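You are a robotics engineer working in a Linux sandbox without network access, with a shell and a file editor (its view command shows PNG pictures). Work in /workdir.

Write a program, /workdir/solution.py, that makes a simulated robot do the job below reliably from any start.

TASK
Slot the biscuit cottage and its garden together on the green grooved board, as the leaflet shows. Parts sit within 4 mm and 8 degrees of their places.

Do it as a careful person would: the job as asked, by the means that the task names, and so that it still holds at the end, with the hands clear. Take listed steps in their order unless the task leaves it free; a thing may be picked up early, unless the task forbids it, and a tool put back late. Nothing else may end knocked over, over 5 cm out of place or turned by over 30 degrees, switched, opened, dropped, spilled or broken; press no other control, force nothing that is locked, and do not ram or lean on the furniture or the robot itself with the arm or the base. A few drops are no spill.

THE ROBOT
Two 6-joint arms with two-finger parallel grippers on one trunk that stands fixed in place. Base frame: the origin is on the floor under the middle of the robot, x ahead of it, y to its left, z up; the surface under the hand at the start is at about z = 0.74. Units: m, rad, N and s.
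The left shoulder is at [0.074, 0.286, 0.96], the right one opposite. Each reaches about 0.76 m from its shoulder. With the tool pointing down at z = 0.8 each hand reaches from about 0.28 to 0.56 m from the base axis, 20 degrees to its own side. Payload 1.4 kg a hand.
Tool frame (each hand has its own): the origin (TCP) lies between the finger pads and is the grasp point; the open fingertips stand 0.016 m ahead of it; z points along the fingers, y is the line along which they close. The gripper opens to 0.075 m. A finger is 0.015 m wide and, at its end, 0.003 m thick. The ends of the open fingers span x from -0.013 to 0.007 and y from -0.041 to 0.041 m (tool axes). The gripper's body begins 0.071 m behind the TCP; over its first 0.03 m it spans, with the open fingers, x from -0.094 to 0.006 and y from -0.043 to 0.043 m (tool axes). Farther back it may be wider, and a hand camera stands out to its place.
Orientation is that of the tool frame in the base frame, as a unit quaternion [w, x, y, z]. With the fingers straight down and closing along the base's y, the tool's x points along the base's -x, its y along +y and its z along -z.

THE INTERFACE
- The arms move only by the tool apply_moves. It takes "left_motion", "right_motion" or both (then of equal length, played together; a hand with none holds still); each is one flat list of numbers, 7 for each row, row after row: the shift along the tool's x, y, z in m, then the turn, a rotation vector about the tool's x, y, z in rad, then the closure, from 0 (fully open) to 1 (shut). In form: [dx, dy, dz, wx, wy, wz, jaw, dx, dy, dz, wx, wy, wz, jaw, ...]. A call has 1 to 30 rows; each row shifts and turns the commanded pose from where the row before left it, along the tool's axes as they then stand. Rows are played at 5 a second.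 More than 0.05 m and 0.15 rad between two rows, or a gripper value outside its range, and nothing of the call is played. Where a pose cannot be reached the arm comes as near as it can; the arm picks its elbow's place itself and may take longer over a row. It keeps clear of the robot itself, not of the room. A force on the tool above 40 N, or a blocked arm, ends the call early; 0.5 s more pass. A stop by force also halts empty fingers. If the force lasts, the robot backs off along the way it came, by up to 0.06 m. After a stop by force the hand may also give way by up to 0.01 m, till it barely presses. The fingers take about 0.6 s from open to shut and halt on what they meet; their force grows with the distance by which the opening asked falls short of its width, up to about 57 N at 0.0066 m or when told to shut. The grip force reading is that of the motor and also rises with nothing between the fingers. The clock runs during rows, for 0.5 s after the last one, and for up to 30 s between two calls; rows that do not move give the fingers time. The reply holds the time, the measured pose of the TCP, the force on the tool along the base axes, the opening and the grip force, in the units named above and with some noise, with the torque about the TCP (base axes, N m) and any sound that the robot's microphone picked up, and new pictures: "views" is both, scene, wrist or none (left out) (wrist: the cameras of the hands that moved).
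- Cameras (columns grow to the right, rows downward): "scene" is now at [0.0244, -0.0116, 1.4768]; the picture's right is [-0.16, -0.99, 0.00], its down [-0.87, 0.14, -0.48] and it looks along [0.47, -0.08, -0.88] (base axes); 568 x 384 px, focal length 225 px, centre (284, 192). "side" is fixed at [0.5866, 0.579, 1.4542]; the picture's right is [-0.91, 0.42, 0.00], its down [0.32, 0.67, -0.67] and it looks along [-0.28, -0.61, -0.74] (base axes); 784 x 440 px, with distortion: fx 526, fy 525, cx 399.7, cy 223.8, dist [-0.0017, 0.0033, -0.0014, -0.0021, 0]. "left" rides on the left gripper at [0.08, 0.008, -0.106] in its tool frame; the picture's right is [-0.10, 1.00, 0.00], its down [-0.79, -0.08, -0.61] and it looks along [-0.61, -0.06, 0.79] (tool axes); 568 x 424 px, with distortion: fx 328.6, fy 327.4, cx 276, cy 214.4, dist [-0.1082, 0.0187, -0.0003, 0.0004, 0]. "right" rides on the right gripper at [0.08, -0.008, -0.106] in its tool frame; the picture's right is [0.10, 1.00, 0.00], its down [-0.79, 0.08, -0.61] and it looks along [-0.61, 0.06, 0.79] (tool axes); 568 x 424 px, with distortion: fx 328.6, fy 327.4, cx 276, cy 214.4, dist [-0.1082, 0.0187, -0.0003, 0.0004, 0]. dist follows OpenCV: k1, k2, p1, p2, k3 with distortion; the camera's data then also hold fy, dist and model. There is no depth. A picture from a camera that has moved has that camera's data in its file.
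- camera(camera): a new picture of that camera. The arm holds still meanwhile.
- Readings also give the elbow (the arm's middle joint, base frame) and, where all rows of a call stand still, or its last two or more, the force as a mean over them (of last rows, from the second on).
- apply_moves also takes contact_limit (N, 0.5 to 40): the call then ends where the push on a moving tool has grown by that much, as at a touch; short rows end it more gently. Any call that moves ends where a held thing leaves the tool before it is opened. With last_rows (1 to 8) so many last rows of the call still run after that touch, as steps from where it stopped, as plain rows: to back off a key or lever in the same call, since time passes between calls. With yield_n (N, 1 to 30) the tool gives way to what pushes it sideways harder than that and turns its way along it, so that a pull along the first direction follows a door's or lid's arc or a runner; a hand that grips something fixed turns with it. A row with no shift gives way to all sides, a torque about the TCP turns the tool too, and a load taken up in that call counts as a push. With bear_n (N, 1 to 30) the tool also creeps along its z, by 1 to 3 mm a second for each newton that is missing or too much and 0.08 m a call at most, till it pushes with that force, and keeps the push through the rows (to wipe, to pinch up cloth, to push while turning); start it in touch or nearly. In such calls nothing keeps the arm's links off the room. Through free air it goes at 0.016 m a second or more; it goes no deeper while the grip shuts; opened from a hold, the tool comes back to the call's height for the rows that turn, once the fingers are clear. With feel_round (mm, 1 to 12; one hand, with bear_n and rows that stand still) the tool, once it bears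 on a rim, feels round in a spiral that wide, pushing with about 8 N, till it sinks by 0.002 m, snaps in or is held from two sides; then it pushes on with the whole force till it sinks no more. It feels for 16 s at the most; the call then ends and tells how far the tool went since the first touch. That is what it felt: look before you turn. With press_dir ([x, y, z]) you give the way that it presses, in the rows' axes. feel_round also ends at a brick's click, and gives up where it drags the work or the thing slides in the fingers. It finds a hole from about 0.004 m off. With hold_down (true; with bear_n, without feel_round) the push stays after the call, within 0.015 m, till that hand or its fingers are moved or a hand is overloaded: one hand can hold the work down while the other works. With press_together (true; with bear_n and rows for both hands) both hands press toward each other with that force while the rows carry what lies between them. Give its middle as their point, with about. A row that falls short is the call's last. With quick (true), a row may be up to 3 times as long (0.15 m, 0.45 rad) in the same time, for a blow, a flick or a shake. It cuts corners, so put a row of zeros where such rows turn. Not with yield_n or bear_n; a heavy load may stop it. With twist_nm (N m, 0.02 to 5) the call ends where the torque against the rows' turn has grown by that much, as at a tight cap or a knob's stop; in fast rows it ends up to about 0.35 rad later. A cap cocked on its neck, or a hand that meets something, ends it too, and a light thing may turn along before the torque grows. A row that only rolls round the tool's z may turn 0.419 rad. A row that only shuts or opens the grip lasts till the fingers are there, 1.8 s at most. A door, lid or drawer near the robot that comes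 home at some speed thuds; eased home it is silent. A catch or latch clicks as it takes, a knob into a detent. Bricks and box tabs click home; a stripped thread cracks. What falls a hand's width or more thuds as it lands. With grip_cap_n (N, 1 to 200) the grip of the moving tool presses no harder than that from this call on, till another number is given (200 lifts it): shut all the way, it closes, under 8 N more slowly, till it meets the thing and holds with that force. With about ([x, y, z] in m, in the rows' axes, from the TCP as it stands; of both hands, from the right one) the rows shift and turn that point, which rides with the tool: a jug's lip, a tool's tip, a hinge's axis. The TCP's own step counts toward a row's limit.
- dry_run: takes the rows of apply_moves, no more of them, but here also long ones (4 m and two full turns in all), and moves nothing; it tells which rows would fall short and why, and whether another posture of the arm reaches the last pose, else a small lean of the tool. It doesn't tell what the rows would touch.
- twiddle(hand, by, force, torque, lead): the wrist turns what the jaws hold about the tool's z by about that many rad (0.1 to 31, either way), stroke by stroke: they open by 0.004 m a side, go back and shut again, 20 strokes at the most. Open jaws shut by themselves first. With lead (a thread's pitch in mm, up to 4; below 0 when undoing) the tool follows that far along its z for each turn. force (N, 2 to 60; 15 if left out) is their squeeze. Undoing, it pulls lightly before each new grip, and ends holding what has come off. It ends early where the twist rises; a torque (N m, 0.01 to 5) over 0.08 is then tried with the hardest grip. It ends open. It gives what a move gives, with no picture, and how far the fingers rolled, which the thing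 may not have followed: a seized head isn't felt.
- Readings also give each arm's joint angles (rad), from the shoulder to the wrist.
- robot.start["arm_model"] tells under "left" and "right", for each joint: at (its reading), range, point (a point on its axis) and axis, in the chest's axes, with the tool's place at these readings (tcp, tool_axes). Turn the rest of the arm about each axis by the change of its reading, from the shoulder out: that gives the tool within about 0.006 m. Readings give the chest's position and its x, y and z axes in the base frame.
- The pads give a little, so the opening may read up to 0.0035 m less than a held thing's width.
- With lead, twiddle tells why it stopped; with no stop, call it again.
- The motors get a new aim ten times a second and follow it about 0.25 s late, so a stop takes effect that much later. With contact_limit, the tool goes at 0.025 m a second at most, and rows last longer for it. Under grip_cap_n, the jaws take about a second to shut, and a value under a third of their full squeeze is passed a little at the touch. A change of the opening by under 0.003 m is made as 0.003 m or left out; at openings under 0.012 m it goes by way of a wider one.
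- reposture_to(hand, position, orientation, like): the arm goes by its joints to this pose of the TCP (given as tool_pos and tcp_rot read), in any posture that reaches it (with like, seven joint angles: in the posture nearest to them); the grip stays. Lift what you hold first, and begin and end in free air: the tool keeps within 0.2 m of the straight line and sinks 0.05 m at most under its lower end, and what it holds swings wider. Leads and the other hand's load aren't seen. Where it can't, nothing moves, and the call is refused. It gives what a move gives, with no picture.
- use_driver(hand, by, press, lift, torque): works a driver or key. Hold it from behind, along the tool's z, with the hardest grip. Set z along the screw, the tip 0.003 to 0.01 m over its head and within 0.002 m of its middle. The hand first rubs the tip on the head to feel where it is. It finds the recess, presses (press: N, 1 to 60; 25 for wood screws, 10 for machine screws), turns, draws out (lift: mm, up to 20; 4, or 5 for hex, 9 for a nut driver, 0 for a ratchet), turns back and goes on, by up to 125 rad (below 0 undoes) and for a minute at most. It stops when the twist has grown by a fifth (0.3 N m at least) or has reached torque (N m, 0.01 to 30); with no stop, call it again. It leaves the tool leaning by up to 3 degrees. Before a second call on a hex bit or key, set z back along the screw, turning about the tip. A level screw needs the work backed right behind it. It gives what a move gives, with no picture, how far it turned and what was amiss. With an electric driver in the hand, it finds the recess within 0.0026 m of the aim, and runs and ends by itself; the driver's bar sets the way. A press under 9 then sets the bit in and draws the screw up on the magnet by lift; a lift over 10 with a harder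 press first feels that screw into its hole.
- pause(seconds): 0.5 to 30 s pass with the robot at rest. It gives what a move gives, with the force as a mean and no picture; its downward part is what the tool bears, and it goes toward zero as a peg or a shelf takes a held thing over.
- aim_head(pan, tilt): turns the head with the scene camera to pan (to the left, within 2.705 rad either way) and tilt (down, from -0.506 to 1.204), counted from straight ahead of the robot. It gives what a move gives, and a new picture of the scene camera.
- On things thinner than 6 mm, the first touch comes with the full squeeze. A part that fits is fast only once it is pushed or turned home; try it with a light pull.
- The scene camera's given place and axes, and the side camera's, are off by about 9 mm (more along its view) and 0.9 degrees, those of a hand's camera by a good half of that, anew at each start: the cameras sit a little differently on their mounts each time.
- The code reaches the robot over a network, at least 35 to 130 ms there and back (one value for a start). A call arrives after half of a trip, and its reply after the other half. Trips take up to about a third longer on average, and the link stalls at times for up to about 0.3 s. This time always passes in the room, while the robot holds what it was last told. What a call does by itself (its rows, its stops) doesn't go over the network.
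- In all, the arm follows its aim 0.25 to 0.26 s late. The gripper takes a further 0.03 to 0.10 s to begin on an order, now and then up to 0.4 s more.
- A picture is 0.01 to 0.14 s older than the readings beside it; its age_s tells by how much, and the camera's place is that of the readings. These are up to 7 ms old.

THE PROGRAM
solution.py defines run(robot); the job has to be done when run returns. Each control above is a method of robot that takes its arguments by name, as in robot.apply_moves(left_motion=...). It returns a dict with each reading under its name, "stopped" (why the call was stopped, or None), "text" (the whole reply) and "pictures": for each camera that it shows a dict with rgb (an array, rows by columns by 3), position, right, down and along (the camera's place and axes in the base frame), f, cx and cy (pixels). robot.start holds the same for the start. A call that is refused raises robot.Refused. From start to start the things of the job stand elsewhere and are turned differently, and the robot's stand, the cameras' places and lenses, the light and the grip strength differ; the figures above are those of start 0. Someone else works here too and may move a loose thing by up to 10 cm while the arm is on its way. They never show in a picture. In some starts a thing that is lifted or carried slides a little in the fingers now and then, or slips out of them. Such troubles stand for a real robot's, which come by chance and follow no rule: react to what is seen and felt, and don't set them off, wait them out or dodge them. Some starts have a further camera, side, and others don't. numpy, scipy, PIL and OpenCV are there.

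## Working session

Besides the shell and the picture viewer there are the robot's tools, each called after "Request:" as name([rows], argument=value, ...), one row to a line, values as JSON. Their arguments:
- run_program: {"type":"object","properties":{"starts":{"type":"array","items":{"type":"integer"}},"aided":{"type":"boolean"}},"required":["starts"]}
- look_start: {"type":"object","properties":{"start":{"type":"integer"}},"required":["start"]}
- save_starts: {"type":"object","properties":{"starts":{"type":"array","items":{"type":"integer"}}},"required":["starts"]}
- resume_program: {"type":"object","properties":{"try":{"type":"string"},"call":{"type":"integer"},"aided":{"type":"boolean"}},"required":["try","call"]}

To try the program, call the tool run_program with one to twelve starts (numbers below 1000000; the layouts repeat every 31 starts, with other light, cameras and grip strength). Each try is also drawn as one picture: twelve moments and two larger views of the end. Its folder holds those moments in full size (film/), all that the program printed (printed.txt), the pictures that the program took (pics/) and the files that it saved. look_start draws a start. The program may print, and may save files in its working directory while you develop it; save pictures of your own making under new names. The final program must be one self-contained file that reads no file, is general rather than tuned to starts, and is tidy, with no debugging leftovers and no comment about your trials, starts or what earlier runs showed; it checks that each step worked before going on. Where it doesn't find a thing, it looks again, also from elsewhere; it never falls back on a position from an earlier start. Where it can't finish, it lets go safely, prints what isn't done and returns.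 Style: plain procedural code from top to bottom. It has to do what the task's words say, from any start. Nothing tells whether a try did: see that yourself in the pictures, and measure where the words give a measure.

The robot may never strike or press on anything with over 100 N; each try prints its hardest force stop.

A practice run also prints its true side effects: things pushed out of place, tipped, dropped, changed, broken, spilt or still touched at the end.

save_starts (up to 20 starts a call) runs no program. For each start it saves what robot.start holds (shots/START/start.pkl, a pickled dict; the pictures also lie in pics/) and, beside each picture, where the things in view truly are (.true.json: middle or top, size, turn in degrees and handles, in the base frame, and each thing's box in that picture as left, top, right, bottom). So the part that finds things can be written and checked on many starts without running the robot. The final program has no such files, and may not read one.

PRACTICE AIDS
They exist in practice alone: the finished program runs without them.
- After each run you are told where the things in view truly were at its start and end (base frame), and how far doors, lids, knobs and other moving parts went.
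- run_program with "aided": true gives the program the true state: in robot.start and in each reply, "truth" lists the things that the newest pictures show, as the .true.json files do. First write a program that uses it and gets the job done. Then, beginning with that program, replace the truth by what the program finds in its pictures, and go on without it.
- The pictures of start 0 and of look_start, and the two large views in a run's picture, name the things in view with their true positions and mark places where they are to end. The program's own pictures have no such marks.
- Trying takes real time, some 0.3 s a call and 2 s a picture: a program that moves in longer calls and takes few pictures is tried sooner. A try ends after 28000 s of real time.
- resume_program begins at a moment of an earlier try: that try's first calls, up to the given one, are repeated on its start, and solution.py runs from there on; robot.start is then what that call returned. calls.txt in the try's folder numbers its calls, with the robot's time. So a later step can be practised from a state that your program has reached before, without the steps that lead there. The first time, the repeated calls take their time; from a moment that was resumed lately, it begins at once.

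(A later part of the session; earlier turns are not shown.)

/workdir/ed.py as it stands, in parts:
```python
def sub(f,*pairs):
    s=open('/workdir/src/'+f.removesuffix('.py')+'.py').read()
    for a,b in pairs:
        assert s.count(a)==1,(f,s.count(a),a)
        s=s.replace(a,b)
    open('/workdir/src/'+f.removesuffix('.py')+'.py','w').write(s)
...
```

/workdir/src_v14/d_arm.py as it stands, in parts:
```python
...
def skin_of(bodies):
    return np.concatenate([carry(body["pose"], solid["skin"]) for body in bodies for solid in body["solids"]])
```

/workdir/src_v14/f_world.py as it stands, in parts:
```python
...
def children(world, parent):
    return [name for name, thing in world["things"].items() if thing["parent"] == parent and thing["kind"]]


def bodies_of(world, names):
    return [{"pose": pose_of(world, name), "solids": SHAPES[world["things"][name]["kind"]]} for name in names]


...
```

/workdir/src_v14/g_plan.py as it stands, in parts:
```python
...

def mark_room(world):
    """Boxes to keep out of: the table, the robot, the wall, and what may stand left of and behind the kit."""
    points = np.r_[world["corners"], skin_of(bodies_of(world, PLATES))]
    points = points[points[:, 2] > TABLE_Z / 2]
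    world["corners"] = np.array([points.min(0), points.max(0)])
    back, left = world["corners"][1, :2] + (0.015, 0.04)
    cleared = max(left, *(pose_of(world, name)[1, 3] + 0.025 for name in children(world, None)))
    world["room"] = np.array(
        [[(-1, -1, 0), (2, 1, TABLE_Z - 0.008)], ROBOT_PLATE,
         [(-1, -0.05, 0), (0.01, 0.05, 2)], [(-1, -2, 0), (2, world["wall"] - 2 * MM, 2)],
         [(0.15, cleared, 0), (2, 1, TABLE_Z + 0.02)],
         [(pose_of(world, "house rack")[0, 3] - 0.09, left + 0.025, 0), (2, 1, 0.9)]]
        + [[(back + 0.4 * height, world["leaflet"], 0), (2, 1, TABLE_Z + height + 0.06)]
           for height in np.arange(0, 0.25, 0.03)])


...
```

```bash
cd /workdir && python3 - <<'EOF'
from ed import *
sub('i_look',('''    mark_room(world)
    world["front"] = skin_of(bodies_of(world, children(world, None)))[:, 0].min()
    return found''','''    world["front"], rightmost, _ = skin_of(bodies_of(world, children(world, None))).min(0)
    world["wall"] = min(world["wall"], rightmost - 3 * MM)
    mark_room(world)
    return found'''))
EOF
cat src/h_move.py; (time timeout 500 python3 fakerun.py 5 3) 2>&1 | tail -8; cat sol_dev.py; cat sm.sh
```

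```text
# ---------------------------------------------------------------- moving

PARK = {hand: joints_for(SHOULDER[hand], shift(0.33, y, 1.15) @ turn(y=-1.0) @ DOWN)
        for hand, y in zip(HANDS, (0.33, -0.31))}
LEVERS = np.array([0.5, 0.5, 0.45, 0.3, 0.22, 0.13])
MOST_LEAD, ARM_ROOM = 14 * MM, 22 * MM


def as_read(world, hand, joints):
    """The pose that the tool reads when the joints truly stand at these angles."""
    return links_at(SHOULDER[hand], joints - joint_bias(world, hand))[-1]


def lead_of(world, hand):
    """How far the commanded pose lies from where the tool has come to rest, in the tool's axes."""
    return to_six(inv(read_pose(world["reading"], hand)) @ world["aim"][hand])


def slackness(world, hand):
    """How many times farther than usual the tool trails its command, now that the arm is stretched so far."""
    return max(1.0, (np.linalg.norm((pose_of(world, hand) - SHOULDER[hand])[:2, 3]) / 0.46) ** 2)


def between(start, end, step):
    six = to_six(inv(start) @ end)
    count = int(np.ceil(max(np.linalg.norm(six[:3]) / step, np.linalg.norm(six[3:]) / min(0.145, 5 * step), 1)))
    return [start @ from_six(six * (i + 1) / count) for i in range(count)]


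def play(world, hand, aims, step=0.03, **options):
    """Leads the commanded pose through these aims and lets the arm come to rest; False where it was cut short.

    After that, both arms are commanded to somewhere near where they read."""
    poses = [world["aim"][hand]]
    for aim in aims:
        poses += between(poses[-1], aim, step)
    rows = [[*to_six(inv(a) @ b), world["jaw"][hand]] for a, b in zip(poses, poses[1:] + poses[-1:])]
    for first in range(0, len(rows), 30):
        reply = world["robot"].apply_moves(**{hand + "_motion": np.ravel(rows[first:first + 30]).tolist()}, **options)
        take_reading(world, reply)
        if reply["stopped"] or "out of reach" in reply["text"]:
            world["aim"], world["adrift"] = {each: read_pose(reply, each) for each in HANDS}, set(HANDS)
            return False
    world["aim"][hand] = poses[-1]
    return True


def set_opening(world, hand, opening):
    world["jaw"][hand] = float(np.clip(1 - opening / FULL_OPENING, 0, 1))


def shortened(vector, most):
    return vector * min(1, most / (np.linalg.norm(vector) + 1e-9))


def arms_apart(world, hand, joints):
    """How far this arm, at these joint angles, is from the other one: as the arms truly stand or as they read."""
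    stands = {hand: joints, other(hand): true_joints(world, other(hand))}
    true = [arm_bodies(shoulder_of(world, each), stands[each], FULL_OPENING) for each in HANDS]
    read = [arm_bodies(SHOULDER[each], stands[each] - joint_bias(world, each), FULL_OPENING) for each in HANDS]
    return min(cKDTree(skin_of(left)).query(skin_of(right), distance_upper_bound=0.1)[0].min()
               for left, right in (true, read))


def make_way(world, hand, joints, wanted=ARM_ROOM):
    """Parks the other hand, if it is empty and this arm would come nearer than wanted; False if it is still in the way."""
    if arms_apart(world, hand, joints) >= wanted:
        return True
    if not children(world, other(hand)):
        park(world, other(hand))
    return arms_apart(world, hand, joints) >= ARM_ROOM


def glide(world, hand, goal, step=6 * MM):
    """Goes straight to this tool pose, keeping the lead that the joints' friction needs but no more."""
    make_way(world, hand, joints_for(shoulder_of(world, hand), goal))
    lead, axes = lead_of(world, hand), read_pose(world["reading"], hand)[:3, :3]
    ahead, slack = axes @ lead[:3], slackness(world, hand)
    ahead = np.r_[shortened(ahead[:2], 4.5 * MM * np.sqrt(slack)), shortened(ahead[2:], 7 * MM * slack)]
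    lead = np.r_[ahead @ axes, shortened(lead[3:], 1.5 * DEG)]
    joints = np.clip(joints_for(shoulder_of(world, hand), goal) - joint_bias(world, hand), JOINT_LOW, JOINT_HIGH)
    return play(world, hand, [links_at(SHOULDER[hand], joints)[-1] @ from_six(lead)], step)


def reach(world, hand, goal, tolerance, tries=4):
    """Glides to this tool pose until the readings agree; False if it is held up.

    The tolerance is one length, or three in the tool's axes."""
    for _ in range(tries):
        miss = to_six(inv(goal) @ pose_of(world, hand))
        if (np.abs(miss[:3]) < tolerance).all() and np.abs(miss[3:]).max() < 1.5 * DEG:
            break
        if not glide(world, hand, goal) or np.linalg.norm(lead_of(world, hand)[:3]) > MOST_LEAD * slackness(world, hand):
            return False
    return True


def relax(world, hand):
    """Takes the push off the tool."""
    play(world, hand, [read_pose(world["reading"], hand)])


def sway(world, hand, first, second):
    """Leads the tool twice round the ellipse with these half axes, while its push stays."""
    points = [np.sin(angle) * first + np.cos(angle) * second for angle in np.arange(25) * np.pi / 6]
    return play(world, hand, [shift(*point) @ world["aim"][hand] for point in points] + [world["aim"][hand]])


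def lifted(shoulder, joints, height):
    """The joints with the tool raised by this much, and drawn in as far as the reach demands."""
    tool = links_at(shoulder, joints)[-1]
    inward = unit((shoulder - tool)[:3, 3] * (1, 1, 0))
    for back in np.arange(0, 0.17, 0.02) if height else ():
        joints = joints_for(shoulder, shift(*(UP * height + inward * back)) @ tool)
        joints = np.clip(joints, JOINT_LOW + 0.12, JOINT_HIGH - 0.12)
        if joints[2] > 0.65:
            break
    return joints


def joint_line(start, end, step):
    count = int(np.ceil(np.linalg.norm((end - start) * LEVERS) / step + 1e-6))
    return [start + (end - start) * (i + 1) / count for i in range(count)]


def room_along(world, around, hand, start, end, opening, floor):
    """The least room round the arm and what it holds on this line of joints; it stops looking below floor."""
    held = carry(inv(pose_of(world, hand)), np.r_[np.zeros((0, 3)), *(
        skin_of(bodies_of(world, [name]))[::4] for name in children(world, hand))])
    room, line = FAR, joint_line(start, end, 0.022)
    for joints in line[::4] + line[2::4] + line[1::2]:
        room = min(room, arm_gap(world, around, hand, joints, opening, held, 2))
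        if room <= floor:
            break
    return room


def find_path(world, hand, goal, opening, arms):
    """Up, across and down again, no higher than it takes: the corners in joints, and the room they leave.

    An arm that starts close by the other one may pass it that closely."""
    around, shoulder, ends = surroundings(world, children(world, hand), arms), shoulder_of(world, hand), []
    apart = (around["arm"].query(skin_of(arm_now(world, hand)))[0] - ARM_PADS).min()
    around["arm margin"] = np.clip(apart - 10 * MM, 8 * MM, around["arm margin"])
    for joints in (true_joints(world, hand), goal):
        floor = min(room_along(world, around, hand, joints, joints, opening, -1), 8 * MM) - 3 * MM
        vias = {height: lifted(shoulder, joints, height) for height in (0, 0.025, 0.05, 0.085, 0.12, 0.17)}
        ends.append([])
        for height, via in vias.items():
            if room_along(world, around, hand, ends[-1][-1][1] if ends[-1] else via, via, opening, floor) <= floor:
                break
            ends[-1].append((height, via))
    paths = [(a + b, [first, last]) for a, first in ends[0] for b, last in ends[1]]
    paths += [(1 + a + b, [first, PARK[hand], last]) for a, first in ends[0][-2:] for b, last in ends[1][-2:]]
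    first, last = (end[-1][1] for end in ends)
    for number, mix in enumerate(world["random"].random((48, 7))):
        via = lifted(shoulder, first + (last - first) * mix[:6], 0.01 + 0.2 * mix[6])
        paths.append((2 + number // 16, [first, via, last]))
    best, most = None, 0.0
    for effort, vias in sorted(paths, key=lambda path: path[0]):
        if most > (28 if effort < 2 else 14 if effort < 3 else 5) * MM:
            break
        room = FAR
        for a, b in zip(vias, vias[1:]):
            room = min(room, room_along(world, around, hand, a, b, opening, most + 2 * MM)) if room > most + 2 * MM else 0
        if room > most + 2 * MM:
            best, most = vias + [goal], room
    return best, most


def travel(world, hand, goal, opening=None):
    """Takes the arm through free air to these joint angles; an empty other hand makes way if need be.

    The fingers narrow to the opening before they set out, or widen to it once they are there."""
    width = min(opening or FULL_OPENING, world["reading"][hand + "_grip_width"])
    if hand in world["adrift"] and goal is not PARK[hand]:
        park(world, hand)
    if not (goal is PARK[hand] or make_way(world, hand, goal, 60 * MM) or park(world, hand) and make_way(world, hand, goal)):
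        return False
    path, room = find_path(world, hand, goal, width, arm_now(world, other(hand)))
    if room < 20 * MM and goal is not PARK[hand] and not children(world, other(hand)) and not parked(world, other(hand)):
        park(world, other(hand)) or park(world, hand) and park(world, other(hand))
        path, room = find_path(world, hand, goal, width, arm_now(world, other(hand)))
    if room < 5 * MM:
        return False
    line = [true_joints(world, hand)]
    for corner, step in zip(path, (0.025, *[0.05] * (len(path) - 2), 0.02)):
        if np.abs(corner - line[-1]).max() > 1e-3:
            line += joint_line(line[-1], corner, step) + [corner]
    if opening == width:
        set_opening(world, hand, opening)
    arrived = play(world, hand, [world["aim"][hand]] + [as_read(world, hand, joints) for joints in line[1:]], 0.048)
    if arrived and opening and opening > width + MM:
        set_opening(world, hand, opening)
        play(world, hand, [])
    return arrived


def parked(world, hand):
    return np.abs(true_joints(world, hand) - PARK[hand]).max() < 0.15


def park(world, hand):
    """Draws a hand back and there, in free air, states its commanded pose anew if that is no longer known exactly."""
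    if not (parked(world, hand) or travel(world, hand, PARK[hand])):
        return False
    if hand in world["adrift"]:
        robot, aim = world["robot"], world["aim"][hand]
        with suppress(robot.Refused):
            take_reading(world, robot.reposture_to(
                hand=hand, position=aim[:3, 3].tolist(), like=list(world["reading"][hand + "_joint angles"]),
                orientation=np.roll(Rotation.from_matrix(aim[:3, :3]).as_quat(), 1).tolist()))
            world["adrift"].remove(hand)
    return True


def park_both(world):
    """Draws both hands back, whichever of them is in the other's way."""
    for hand in HANDS + HANDS[:1]:
        park(world, hand)
3 0.36  -13 MOVED board [399  52]|MOVED board [436 -14]|rake roof 2 80|FACE  fence 2.5|FACE  fence 1.6 101s

real	1m46.603s
user	1m43.410s
sys	0m0.153s
import sys; sys.path.insert(0,'/workdir')
import devrun,core
def run(robot): devrun.main(robot,core.run)
#!/bin/bash
for d in /workdir/runs/$1_*; do echo "== $(basename $d)"; grep -E "END|DROP|worst|FAILED|SEEK|sought|survey False|RAKE|!!|set False|took False|Error" $d/dev.txt | sed 's/np.float64//g;s/  */ /g' | cut -c1-130 | head -${2:-14}; done
```

```bash
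cd /workdir && cp sol_dev.py solution.py
```

```text
(no output)
```

Request:
run_program(starts=[164,167,169,171,172,173,174,175])

```text
start 164: the program ran to its end; ended at 1463 s after 880 calls; force stops 0; side effects: none; picture: runs/076_start164/film.png
truly, at the start (base frame, m): grooved board middle [0.454, 0.017, 0.747], turned 7.0 degrees; wall biscuit middle [0.543, 0.256, 0.778], turned -100.0 degrees; wall biscuit middle [0.502, 0.264, 0.778], turned -100.0 degrees; gable biscuit middle [0.626, 0.241, 0.807], turned -100.0 degrees; gable biscuit middle [0.585, 0.248, 0.807], turned -100.0 degrees; cleft tree biscuit middle [0.57, -0.34, 0.784], turned -77.0 degrees; pointed tree biscuit middle [0.594, -0.24, 0.793], turned -77.0 degrees; frog biscuit middle [0.55, -0.25, 0.775], turned -77.0 degrees; toadstool biscuit middle [0.526, -0.349, 0.772], turned -77.0 degrees; fence biscuit middle [0.482, -0.359, 0.767], turned -77.0 degrees; fence biscuit middle [0.462, -0.269, 0.767], turned -77.0 degrees; fence biscuit middle [0.438, -0.369, 0.767], turned -77.0 degrees; fence biscuit middle [0.418, -0.279, 0.767], turned -77.0 degrees; gate biscuit middle [0.506, -0.26, 0.771], turned -77.0 degrees; roof biscuit middle [0.421, 0.218, 0.744], turned -95.0 degrees; roof biscuit middle [0.318, 0.258, 0.744], turned -77.0 degrees
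truly, at the end (base frame, m): grooved board middle [0.457, 0.028, 0.747], turned 0.0 degrees; wall biscuit middle [0.447, 0.062, 0.775], turned -90.0 degrees; wall biscuit middle [0.375, 0.062, 0.775], turned -90.0 degrees; gable biscuit middle [0.411, 0.097, 0.804], turned 180.0 degrees; gable biscuit middle [0.411, 0.027, 0.804], turned 180.0 degrees; cleft tree biscuit middle [0.539, 0.083, 0.781], turned 0.0 degrees; pointed tree biscuit middle [0.539, 0.083, 0.79], turned -90.0 degrees; frog biscuit middle [0.518, -0.007, 0.772], turned 0.0 degrees; toadstool biscuit middle [0.371, -0.025, 0.769], turned 0.0 degrees; fence biscuit middle [0.384, -0.064, 0.764], turned 0.0 degrees; fence biscuit middle [0.324, -0.012, 0.764], turned 90.0 degrees; fence biscuit middle [0.528, -0.065, 0.764], turned 0.0 degrees; fence biscuit middle [0.588, -0.012, 0.764], turned -90.0 degrees; gate biscuit middle [0.456, -0.064, 0.768], turned 180.0 degrees; roof biscuit middle [0.449, 0.062, 0.824], turned -90.0 degrees; roof biscuit middle [0.373, 0.062, 0.824], turned -90.0 degrees

start 167: the program ran to its end; ended at 1334 s after 694 calls; force stops 0; side effects: none; picture: runs/076_start167/film.png
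truly, at the start (base frame, m): grooved board middle [0.383, -0.037, 0.747], turned -168.0 degrees; wall biscuit middle [0.478, 0.223, 0.778], turned -89.0 degrees; wall biscuit middle [0.436, 0.222, 0.778], turned -89.0 degrees; gable biscuit middle [0.562, 0.225, 0.807], turned -89.0 degrees; gable biscuit middle [0.52, 0.224, 0.807], turned -89.0 degrees; cleft tree biscuit middle [0.493, -0.356, 0.784], turned -85.0 degrees; pointed tree biscuit middle [0.529, -0.261, 0.793], turned -85.0 degrees; frog biscuit middle [0.484, -0.265, 0.775], turned -85.0 degrees; toadstool biscuit middle [0.448, -0.361, 0.772], turned -85.0 degrees; fence biscuit middle [0.403, -0.365, 0.767], turned -85.0 degrees; fence biscuit middle [0.395, -0.273, 0.767], turned -85.0 degrees; fence biscuit middle [0.358, -0.369, 0.767], turned -85.0 degrees; fence biscuit middle [0.35, -0.277, 0.767], turned -85.0 degrees; gate biscuit middle [0.439, -0.269, 0.771], turned -85.0 degrees; roof biscuit middle [0.359, 0.231, 0.744], turned -82.0 degrees; roof biscuit middle [0.256, 0.208, 0.744], turned -82.0 degrees
truly, at the end (base frame, m): grooved board middle [0.351, -0.044, 0.747], turned -167.0 degrees; wall biscuit middle [0.368, -0.076, 0.775], turned -77.0 degrees; wall biscuit middle [0.438, -0.059, 0.775], turned -77.0 degrees; gable biscuit middle [0.411, -0.102, 0.804], turned -167.0 degrees; gable biscuit middle [0.394, -0.034, 0.804], turned -167.0 degrees; cleft tree biscuit middle [0.285, -0.116, 0.781], turned 13.0 degrees; pointed tree biscuit middle [0.285, -0.116, 0.79], turned -76.0 degrees; frog biscuit middle [0.283, -0.024, 0.772], turned 13.0 degrees; toadstool biscuit middle [0.422, 0.027, 0.769], turned 13.0 degrees; fence biscuit middle [0.214, -0.036, 0.764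], turned -77.0 degrees; fence biscuit middle [0.261, 0.029, 0.764], turned 13.0 degrees; fence biscuit middle [0.47, 0.026, 0.764], turned -77.0 degrees; fence biscuit middle [0.4, 0.062, 0.764], turned 13.0 degrees; gate biscuit middle [0.33, 0.046, 0.768], turned 13.0 degrees; roof biscuit middle [0.366, -0.077, 0.824], turned -77.0 degrees; roof biscuit middle [0.44, -0.059, 0.824], turned -77.0 degrees

start 169: the program ran to its end; ended at 1093 s after 654 calls; force stops 0; side effects: none; picture: runs/076_start169/film.png
truly, at the start (base frame, m): grooved board middle [0.456, -0.051, 0.747], turned -98.0 degrees; wall biscuit middle [0.518, 0.203, 0.778], turned -89.0 degrees; wall biscuit middle [0.476, 0.203, 0.778], turned -89.0 degrees; gable biscuit middle [0.602, 0.204, 0.807], turned -89.0 degrees; gable biscuit middle [0.56, 0.204, 0.807], turned -89.0 degrees; cleft tree biscuit middle [0.537, -0.375, 0.784], turned -92.0 degrees; pointed tree biscuit middle [0.585, -0.284, 0.793], turned -92.0 degrees; frog biscuit middle [0.54, -0.283, 0.775], turned -92.0 degrees; toadstool biscuit middle [0.492, -0.373, 0.772], turned -92.0 degrees; fence biscuit middle [0.447, -0.372, 0.767], turned -92.0 degrees; fence biscuit middle [0.45, -0.28, 0.767], turned -92.0 degrees; fence biscuit middle [0.402, -0.371, 0.767], turned -92.0 degrees; fence biscuit middle [0.405, -0.279, 0.767], turned -92.0 degrees; gate biscuit middle [0.495, -0.281, 0.771], turned -92.0 degrees; roof biscuit middle [0.405, 0.202, 0.744], turned -96.0 degrees; roof biscuit middle [0.307, 0.192, 0.744], turned -83.0 degrees
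truly, at the end (base frame, m): grooved board middle [0.456, -0.051, 0.747], turned -98.0 degrees; wall biscuit middle [0.502, 0.024, 0.775], turned 172.0 degrees; wall biscuit middle [0.492, -0.047, 0.775], turned 172.0 degrees; gable biscuit middle [0.463, -0.006, 0.804], turned -98.0 degrees; gable biscuit middle [0.532, -0.016, 0.804], turned -98.0 degrees; cleft tree biscuit middle [0.499, -0.14, 0.781], turned -98.0 degrees; pointed tree biscuit middle [0.498, -0.139, 0.79], turned -8.0 degrees; frog biscuit middle [0.413, -0.107, 0.772], turned -98.0 degrees; toadstool biscuit middle [0.415, 0.041, 0.769], turned -98.0 degrees; fence biscuit middle [0.435, 0.085, 0.764], turned -8.0 degrees; fence biscuit middle [0.397, -0.176, 0.764], turned -8.0 degrees; fence biscuit middle [0.355, -0.109, 0.764], turned -98.0 degrees; fence biscuit middle [0.375, 0.033, 0.764], turned -98.0 degrees; gate biscuit middle [0.365, -0.038, 0.768], turned -98.0 degrees; roof biscuit middle [0.503, 0.026, 0.824], turned 172.0 degrees; roof biscuit middle [0.492, -0.049, 0.824], turned 172.0 degrees

start 171: the program ran to its end; ended at 1194 s after 705 calls; force stops 0; side effects: none; picture: runs/076_start171/film.png
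truly, at the start (base frame, m): grooved board middle [0.472, 0.006, 0.747], turned -89.0 degrees; wall biscuit middle [0.545, 0.26, 0.778], turned -84.0 degrees; wall biscuit middle [0.503, 0.256, 0.778], turned -84.0 degrees; gable biscuit middle [0.629, 0.269, 0.807], turned -84.0 degrees; gable biscuit middle [0.587, 0.265, 0.807], turned -84.0 degrees; cleft tree biscuit middle [0.555, -0.314, 0.784], turned -89.0 degrees; pointed tree biscuit middle [0.599, -0.222, 0.793], turned -89.0 degrees; frog biscuit middle [0.554, -0.222, 0.775], turned -89.0 degrees; toadstool biscuit middle [0.51, -0.315, 0.772], turned -89.0 degrees; fence biscuit middle [0.465, -0.316, 0.767], turned -89.0 degrees; fence biscuit middle [0.464, -0.224, 0.767], turned -89.0 degrees; fence biscuit middle [0.42, -0.316, 0.767], turned -89.0 degrees; fence biscuit middle [0.419, -0.224, 0.767], turned -89.0 degrees; gate biscuit middle [0.509, -0.223, 0.771], turned -89.0 degrees; roof biscuit middle [0.416, 0.259, 0.744], turned -89.0 degrees; roof biscuit middle [0.318, 0.256, 0.744], turned -87.0 degrees
truly, at the end (base frame, m): grooved board middle [0.472, 0.005, 0.747], turned -89.0 degrees; wall biscuit middle [0.506, 0.086, 0.775], turned -179.0 degrees; wall biscuit middle [0.507, 0.014, 0.775], turned -179.0 degrees; gable biscuit middle [0.472, 0.049, 0.804], turned -89.0 degrees; gable biscuit middle [0.542, 0.05, 0.804], turned -89.0 degrees; cleft tree biscuit middle [0.528, -0.076, 0.781], turned -89.0 degrees; pointed tree biscuit middle [0.528, -0.076, 0.79], turned 1.0 degrees; frog biscuit middle [0.438, -0.057, 0.772], turned -90.0 degrees; toadstool biscuit middle [0.418, 0.09, 0.769], turned -89.0 degrees; fence biscuit middle [0.431, 0.137, 0.764], turned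 1.0 degrees; fence biscuit middle [0.434, -0.127, 0.764], turned 1.0 degrees; fence biscuit middle [0.381, -0.068, 0.764], turned -89.0 degrees; fence biscuit middle [0.38, 0.075, 0.764], turned -89.0 degrees; gate biscuit middle [0.38, 0.003, 0.768], turned -89.0 degrees; roof biscuit middle [0.507, 0.088, 0.824], turned -179.0 degrees; roof biscuit middle [0.508, 0.012, 0.824], turned -179.0 degrees

start 172: the program ran to its end; ended at 1038 s after 578 calls; force stops 0; side effects: none; picture: runs/076_start172/film.png
truly, at the start (base frame, m): grooved board middle [0.481, 0.004, 0.747], turned -92.0 degrees; wall biscuit middle [0.603, 0.276, 0.778], turned -92.0 degrees; wall biscuit middle [0.561, 0.277, 0.778], turned -92.0 degrees; gable biscuit middle [0.687, 0.273, 0.807], turned -92.0 degrees; gable biscuit middle [0.645, 0.274, 0.807], turned -92.0 degrees; cleft tree biscuit middle [0.594, -0.346, 0.784], turned -99.0 degrees; pointed tree biscuit middle [0.653, -0.262, 0.793], turned -99.0 degrees; frog biscuit middle [0.608, -0.255, 0.775], turned -99.0 degrees; toadstool biscuit middle [0.549, -0.339, 0.772], turned -99.0 degrees; fence biscuit middle [0.505, -0.332, 0.767], turned -99.0 degrees; fence biscuit middle [0.519, -0.241, 0.767], turned -99.0 degrees; fence biscuit middle [0.46, -0.325, 0.767], turned -99.0 degrees; fence biscuit middle [0.475, -0.234, 0.767], turned -99.0 degrees; gate biscuit middle [0.564, -0.248, 0.771], turned -99.0 degrees; roof biscuit middle [0.474, 0.274, 0.744], turned -89.0 degrees; roof biscuit middle [0.363, 0.286, 0.744], turned -74.0 degrees
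truly, at the end (base frame, m): grooved board middle [0.481, 0.004, 0.747], turned -92.0 degrees; wall biscuit middle [0.519, 0.083, 0.775], turned 178.0 degrees; wall biscuit middle [0.516, 0.011, 0.775], turned 178.0 degrees; gable biscuit middle [0.483, 0.048, 0.804], turned -92.0 degrees; gable biscuit middle [0.552, 0.046, 0.804], turned -92.0 degrees; cleft tree biscuit middle [0.533, -0.08, 0.781], turned -92.0 degrees; pointed tree biscuit middle [0.533, -0.08, 0.79], turned -2.0 degrees; frog biscuit middle [0.444, -0.058, 0.772], turned -92.0 degrees; toadstool biscuit middle [0.43, 0.09, 0.769], turned -92.0 degrees; fence biscuit middle [0.445, 0.137, 0.764], turned -2.0 degrees; fence biscuit middle [0.436, -0.127, 0.764], turned -2.0 degrees; fence biscuit middle [0.387, -0.065, 0.764], turned -92.0 degrees; fence biscuit middle [0.391, 0.078, 0.764], turned -92.0 degrees; gate biscuit middle [0.389, 0.006, 0.768], turned -91.0 degrees; roof biscuit middle [0.519, 0.085, 0.825], turned 178.0 degrees; roof biscuit middle [0.516, 0.009, 0.824], turned -2.0 degrees

start 173: the program ran to its end; ended at 1390 s after 750 calls; force stops 0; side effects: none; picture: runs/076_start173/film.png
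truly, at the start (base frame, m): grooved board middle [0.521, 0.039, 0.747], turned 4.0 degrees; wall biscuit middle [0.589, 0.27, 0.778], turned -92.0 degrees; wall biscuit middle [0.547, 0.272, 0.778], turned -92.0 degrees; gable biscuit middle [0.673, 0.268, 0.807], turned -92.0 degrees; gable biscuit middle [0.631, 0.269, 0.807], turned -92.0 degrees; cleft tree biscuit middle [0.62, -0.353, 0.784], turned -94.0 degrees; pointed tree biscuit middle [0.672, -0.265, 0.793], turned -94.0 degrees; frog biscuit middle [0.627, -0.261, 0.775], turned -94.0 degrees; toadstool biscuit middle [0.575, -0.35, 0.772], turned -94.0 degrees; fence biscuit middle [0.53, -0.346, 0.767], turned -94.0 degrees; fence biscuit middle [0.537, -0.254, 0.767], turned -94.0 degrees; fence biscuit middle [0.485, -0.343, 0.767], turned -94.0 degrees; fence biscuit middle [0.492, -0.251, 0.767], turned -94.0 degrees; gate biscuit middle [0.582, -0.258, 0.771], turned -94.0 degrees; roof biscuit middle [0.46, 0.281, 0.744], turned -81.0 degrees; roof biscuit middle [0.371, 0.241, 0.744], turned -97.0 degrees
truly, at the end (base frame, m): grooved board middle [0.528, 0.052, 0.747], turned 2.0 degrees; wall biscuit middle [0.518, 0.086, 0.775], turned -88.0 degrees; wall biscuit middle [0.446, 0.083, 0.775], turned -88.0 degrees; gable biscuit middle [0.48, 0.119, 0.804], turned -178.0 degrees; gable biscuit middle [0.482, 0.049, 0.804], turned -178.0 degrees; cleft tree biscuit middle [0.607, 0.11, 0.781], turned 2.0 degrees; pointed tree biscuit middle [0.607, 0.11, 0.79], turned -88.0 degrees; frog biscuit middle [0.591, 0.019, 0.772], turned 2.0 degrees; toadstool biscuit middle [0.444, -0.004, 0.769], turned 2.0 degrees; fence biscuit middle [0.397, 0.008, 0.764], turned 92.0 degrees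; fence biscuit middle [0.603, -0.038, 0.764], turned 2.0 degrees; fence biscuit middle [0.459, -0.042, 0.764], turned 2.0 degrees; fence biscuit middle [0.661, 0.017, 0.764], turned -88.0 degrees; gate biscuit middle [0.531, -0.04, 0.768], turned 2.0 degrees; roof biscuit middle [0.519, 0.086, 0.824], turned -88.0 degrees; roof biscuit middle [0.443, 0.082, 0.824], turned 92.0 degrees

start 174: the program ran to its end; ended at 1224 s after 668 calls; force stops 0; side effects: none; picture: runs/076_start174/film.png
truly, at the start (base frame, m): grooved board middle [0.423, -0.048, 0.747], turned 171.0 degrees; wall biscuit middle [0.486, 0.206, 0.778], turned -99.0 degrees; wall biscuit middle [0.444, 0.212, 0.778], turned -99.0 degrees; gable biscuit middle [0.569, 0.193, 0.807], turned -99.0 degrees; gable biscuit middle [0.527, 0.199, 0.807], turned -99.0 degrees; cleft tree biscuit middle [0.466, -0.364, 0.784], turned -83.0 degrees; pointed tree biscuit middle [0.5, -0.267, 0.793], turned -83.0 degrees; frog biscuit middle [0.455, -0.272, 0.775], turned -83.0 degrees; toadstool biscuit middle [0.421, -0.369, 0.772], turned -83.0 degrees; fence biscuit middle [0.377, -0.374, 0.767], turned -83.0 degrees; fence biscuit middle [0.366, -0.283, 0.767], turned -83.0 degrees; fence biscuit middle [0.332, -0.38, 0.767], turned -83.0 degrees; fence biscuit middle [0.321, -0.288, 0.767], turned -83.0 degrees; gate biscuit middle [0.411, -0.278, 0.771], turned -83.0 degrees; roof biscuit middle [0.365, 0.255, 0.744], turned -88.0 degrees; roof biscuit middle [0.265, 0.23, 0.744], turned -88.0 degrees
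truly, at the end (base frame, m): grooved board middle [0.387, -0.042, 0.747], turned 173.0 degrees; wall biscuit middle [0.391, -0.079, 0.775], turned -97.0 degrees; wall biscuit middle [0.462, -0.088, 0.775], turned -97.0 degrees; gable biscuit middle [0.422, -0.118, 0.804], turned 173.0 degrees; gable biscuit middle [0.431, -0.049, 0.804], turned 173.0 degrees; cleft tree biscuit middle [0.299, -0.086, 0.781], turned -7.0 degrees; pointed tree biscuit middle [0.299, -0.086, 0.79], turned -97.0 degrees; frog biscuit middle [0.33, 0.0, 0.772], turned -8.0 degrees; toadstool biscuit middle [0.477, 0.0, 0.769], turned -7.0 degrees; fence biscuit middle [0.327, 0.058, 0.764], turned -7.0 degrees; fence biscuit middle [0.47, 0.04, 0.764], turned -8.0 degrees; fence biscuit middle [0.261, 0.014, 0.764], turned 83.0 degrees; fence biscuit middle [0.522, -0.02, 0.764], turned -97.0 degrees; gate biscuit middle [0.398, 0.049, 0.768], turned -7.0 degrees; roof biscuit middle [0.464, -0.088, 0.824], turned -97.0 degrees; roof biscuit middle [0.389, -0.079, 0.824], turned -97.0 degrees

start 175: the program ran to its end; ended at 1185 s after 649 calls; force stops 0; side effects: none; picture: runs/076_start175/film.png
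truly, at the start (base frame, m): grooved board middle [0.454, -0.048, 0.747], turned -91.0 degrees; wall biscuit middle [0.488, 0.218, 0.778], turned -105.0 degrees; wall biscuit middle [0.447, 0.229, 0.778], turned -105.0 degrees; gable biscuit middle [0.569, 0.197, 0.807], turned -105.0 degrees; gable biscuit middle [0.528, 0.208, 0.807], turned -105.0 degrees; cleft tree biscuit middle [0.507, -0.388, 0.784], turned -97.0 degrees; pointed tree biscuit middle [0.562, -0.302, 0.793], turned -97.0 degrees; frog biscuit middle [0.517, -0.297, 0.775], turned -97.0 degrees; toadstool biscuit middle [0.462, -0.383, 0.772], turned -97.0 degrees; fence biscuit middle [0.417, -0.378, 0.767], turned -97.0 degrees; fence biscuit middle [0.428, -0.286, 0.767], turned -97.0 degrees; fence biscuit middle [0.372, -0.372, 0.767], turned -97.0 degrees; fence biscuit middle [0.383, -0.281, 0.767], turned -97.0 degrees; gate biscuit middle [0.473, -0.292, 0.771], turned -97.0 degrees; roof biscuit middle [0.367, 0.192, 0.744], turned -90.0 degrees; roof biscuit middle [0.266, 0.086, 0.744], turned -88.0 degrees
truly, at the end (base frame, m): grooved board middle [0.454, -0.049, 0.747], turned -91.0 degrees; wall biscuit middle [0.491, 0.031, 0.775], turned 178.0 degrees; wall biscuit middle [0.49, -0.041, 0.775], turned 178.0 degrees; gable biscuit middle [0.526, -0.005, 0.804], turned -91.0 degrees; gable biscuit middle [0.455, -0.003, 0.804], turned -92.0 degrees; cleft tree biscuit middle [0.507, -0.131, 0.781], turned -91.0 degrees; pointed tree biscuit middle [0.507, -0.131, 0.79], turned -1.0 degrees; frog biscuit middle [0.417, -0.109, 0.772], turned -91.0 degrees; toadstool biscuit middle [0.403, 0.037, 0.769], turned -91.0 degrees; fence biscuit middle [0.36, -0.119, 0.764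], turned -91.0 degrees; fence biscuit middle [0.41, -0.18, 0.764], turned -1.0 degrees; fence biscuit middle [0.364, 0.025, 0.764], turned -91.0 degrees; fence biscuit middle [0.418, 0.084, 0.764], turned -1.0 degrees; gate biscuit middle [0.362, -0.047, 0.768], turned -91.0 degrees; roof biscuit middle [0.492, 0.034, 0.824], turned 178.0 degrees; roof biscuit middle [0.49, -0.042, 0.824], turned 178.0 degrees
```

```bash
cd /workdir && ./sm.sh 076 12 && python3 v/ends.py 076 && cat v/ends.py
```

```text
== 076_start164
 318 set False cleft tree 8 misfit [21.3 1.1] pre 7.2/4.0/1 call 132 t 232.8
 389 set False cleft tree 8 misfit [24.8 1.2] pre 10.0/7.4/1 call 171 t 286.4
 857 SEEK roof 2 [322. 252. 740.] call 433
 866 sought True roof 2 [316. 179. 740.]
 866 took False 0.0744 0.1 call 437
1420 RAKE board [465.6 12. 740. ] [0.1 0.2 7.5] way [-0.99 -0.13] 80.0 call 680
1935 RAKE board [405.5 19.3 740.2] [ 0.2 0.2 -3.1] way [ 1. -0.05] 59.4 call 859
2012 END t 1463.3 cpu 260 open {}
2012 worst (((0.9184316796422416), (0.33584890520553445)), 'pointed tree 9')
== 076_start167
 705 RAKE board [391.1 -39.5 740. ] [ -0.1 -0.1 -168.8] way [-0.98 -0.19] 40.0 call 308
1211 RAKE gumdrop 1 [ 573.9 -487.2 740. ] [-0. -0. -0.] way [-0.98 0.17] 110.0 call 485
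1772 END t 1333.5 cpu 285 open {}
1772 worst (((1.18119118101764), (0.5855905178718341)), 'gumdrop 2')
== 076_start169
1351 END t 1093.1 cpu 150 open {}
1351 worst (((1.0213546591026512), (0.6968899369478454)), 'roof 1')
== 076_start171
 90 SEEK board [471. 6. 740.] call 6
 110 sought True board [476. 6. 740.]
1504 END t 1193.6 cpu 161 open {}
1504 worst (((1.0097855953675692), (0.24008805556278737)), 'gumdrop 2')
== 076_start172
1280 END t 1037.9 cpu 143 open {}
1280 worst (((1.3623154423097843), (0.3620395577459144)), 'gumdrop 1')
== 076_start173
 165 RAKE board [527.1 45.1 740. ] [0. 0. 5.3] way [-1. -0.09] 80.0 call 38
1214 RAKE board [452.2 37.5 740. ] [0.1 0.3 5.8] way [-0.99 -0.1 ] 80.0 call 537
1701 RAKE board [395.8 46.8 740.4] [ 0.1 0.3 -5.5] way [ 1. -0.1] 70.0 call 711
1754 RAKE board [459.9 51.6 740.1] [0.1 0.3 0.4] way [1. 0.01] 70.0 call 726
1834 END t 1389.8 cpu 243 open {}
1834 worst (((1.0089924898211313), (0.5600048450516506)), 'gumdrop 1')
== 076_start174
 612 RAKE board [414. -47.7 740. ] [ 0. 0. 171.2] way [-0.99 0.15] 40.0 call 276
1544 END t 1224.2 cpu 192 open {}
1544 worst (((1.1122735155101209), (0.5852415453311003)), 'roof 1')
== 076_start175
 929 RAKE gumdrop 1 [ 477. -473.6 740. ] [-0. 0. -0.] way [-1. 0.09] 200.0 call 423
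1455 END t 1184.5 cpu 213 open {}
1455 worst (((1.4588731880163968), (0.20483534672218914)), 'gumdrop 1')
"""ends.py RUN: crops round the cottage in the last hand pictures that show it"""
import sys,glob,cv2,numpy as np
tiles=[]
for d in sorted(glob.glob(f'/workdir/runs/{sys.argv[1]}_*'),key=lambda d:int(d.split('start')[1])):
    got=0
    for f in sorted(glob.glob(d+'/pics/*.png'),key=lambda f:-int(f.split('/')[-1].split('_')[0]))[:8]:
        im=cv2.imread(f);b,g,r=[im[...,i].astype(float)+8 for i in range(3)]
        pink=((r/g>1.3)&(r/g<2.1)&(b/g>1.0)&(r>110)).astype(np.uint8)
        n,lab,st,c=cv2.connectedComponentsWithStats(cv2.dilate(pink,np.ones((15,15))))
        if n<2 or 'scene' in f or got==2: continue
        k=1+st[1:,4].argmax();x,y=c[k];s=130
        if st[k,4]<1500: continue
        t=cv2.getRectSubPix(im,(2*s,2*s),(float(x),float(y)));t=cv2.resize(t[::-1,::-1],(330,330),interpolation=cv2.INTER_CUBIC)
        cv2.putText(t,d.split('start')[1]+' '+f.split('/')[-1][:-4],(4,16),0,.55,(255,0,0),2);tiles.append(t);got+=1
    tiles+=[np.zeros((330,330,3),np.uint8)]*(2-got)
tiles+=[np.zeros((330,330,3),np.uint8)]*(-len(tiles)%4)
cv2.imwrite('/workdir/v/o.png',np.vstack([np.hstack(tiles[i:i+4]) for i in range(0,len(tiles),4)]))
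```

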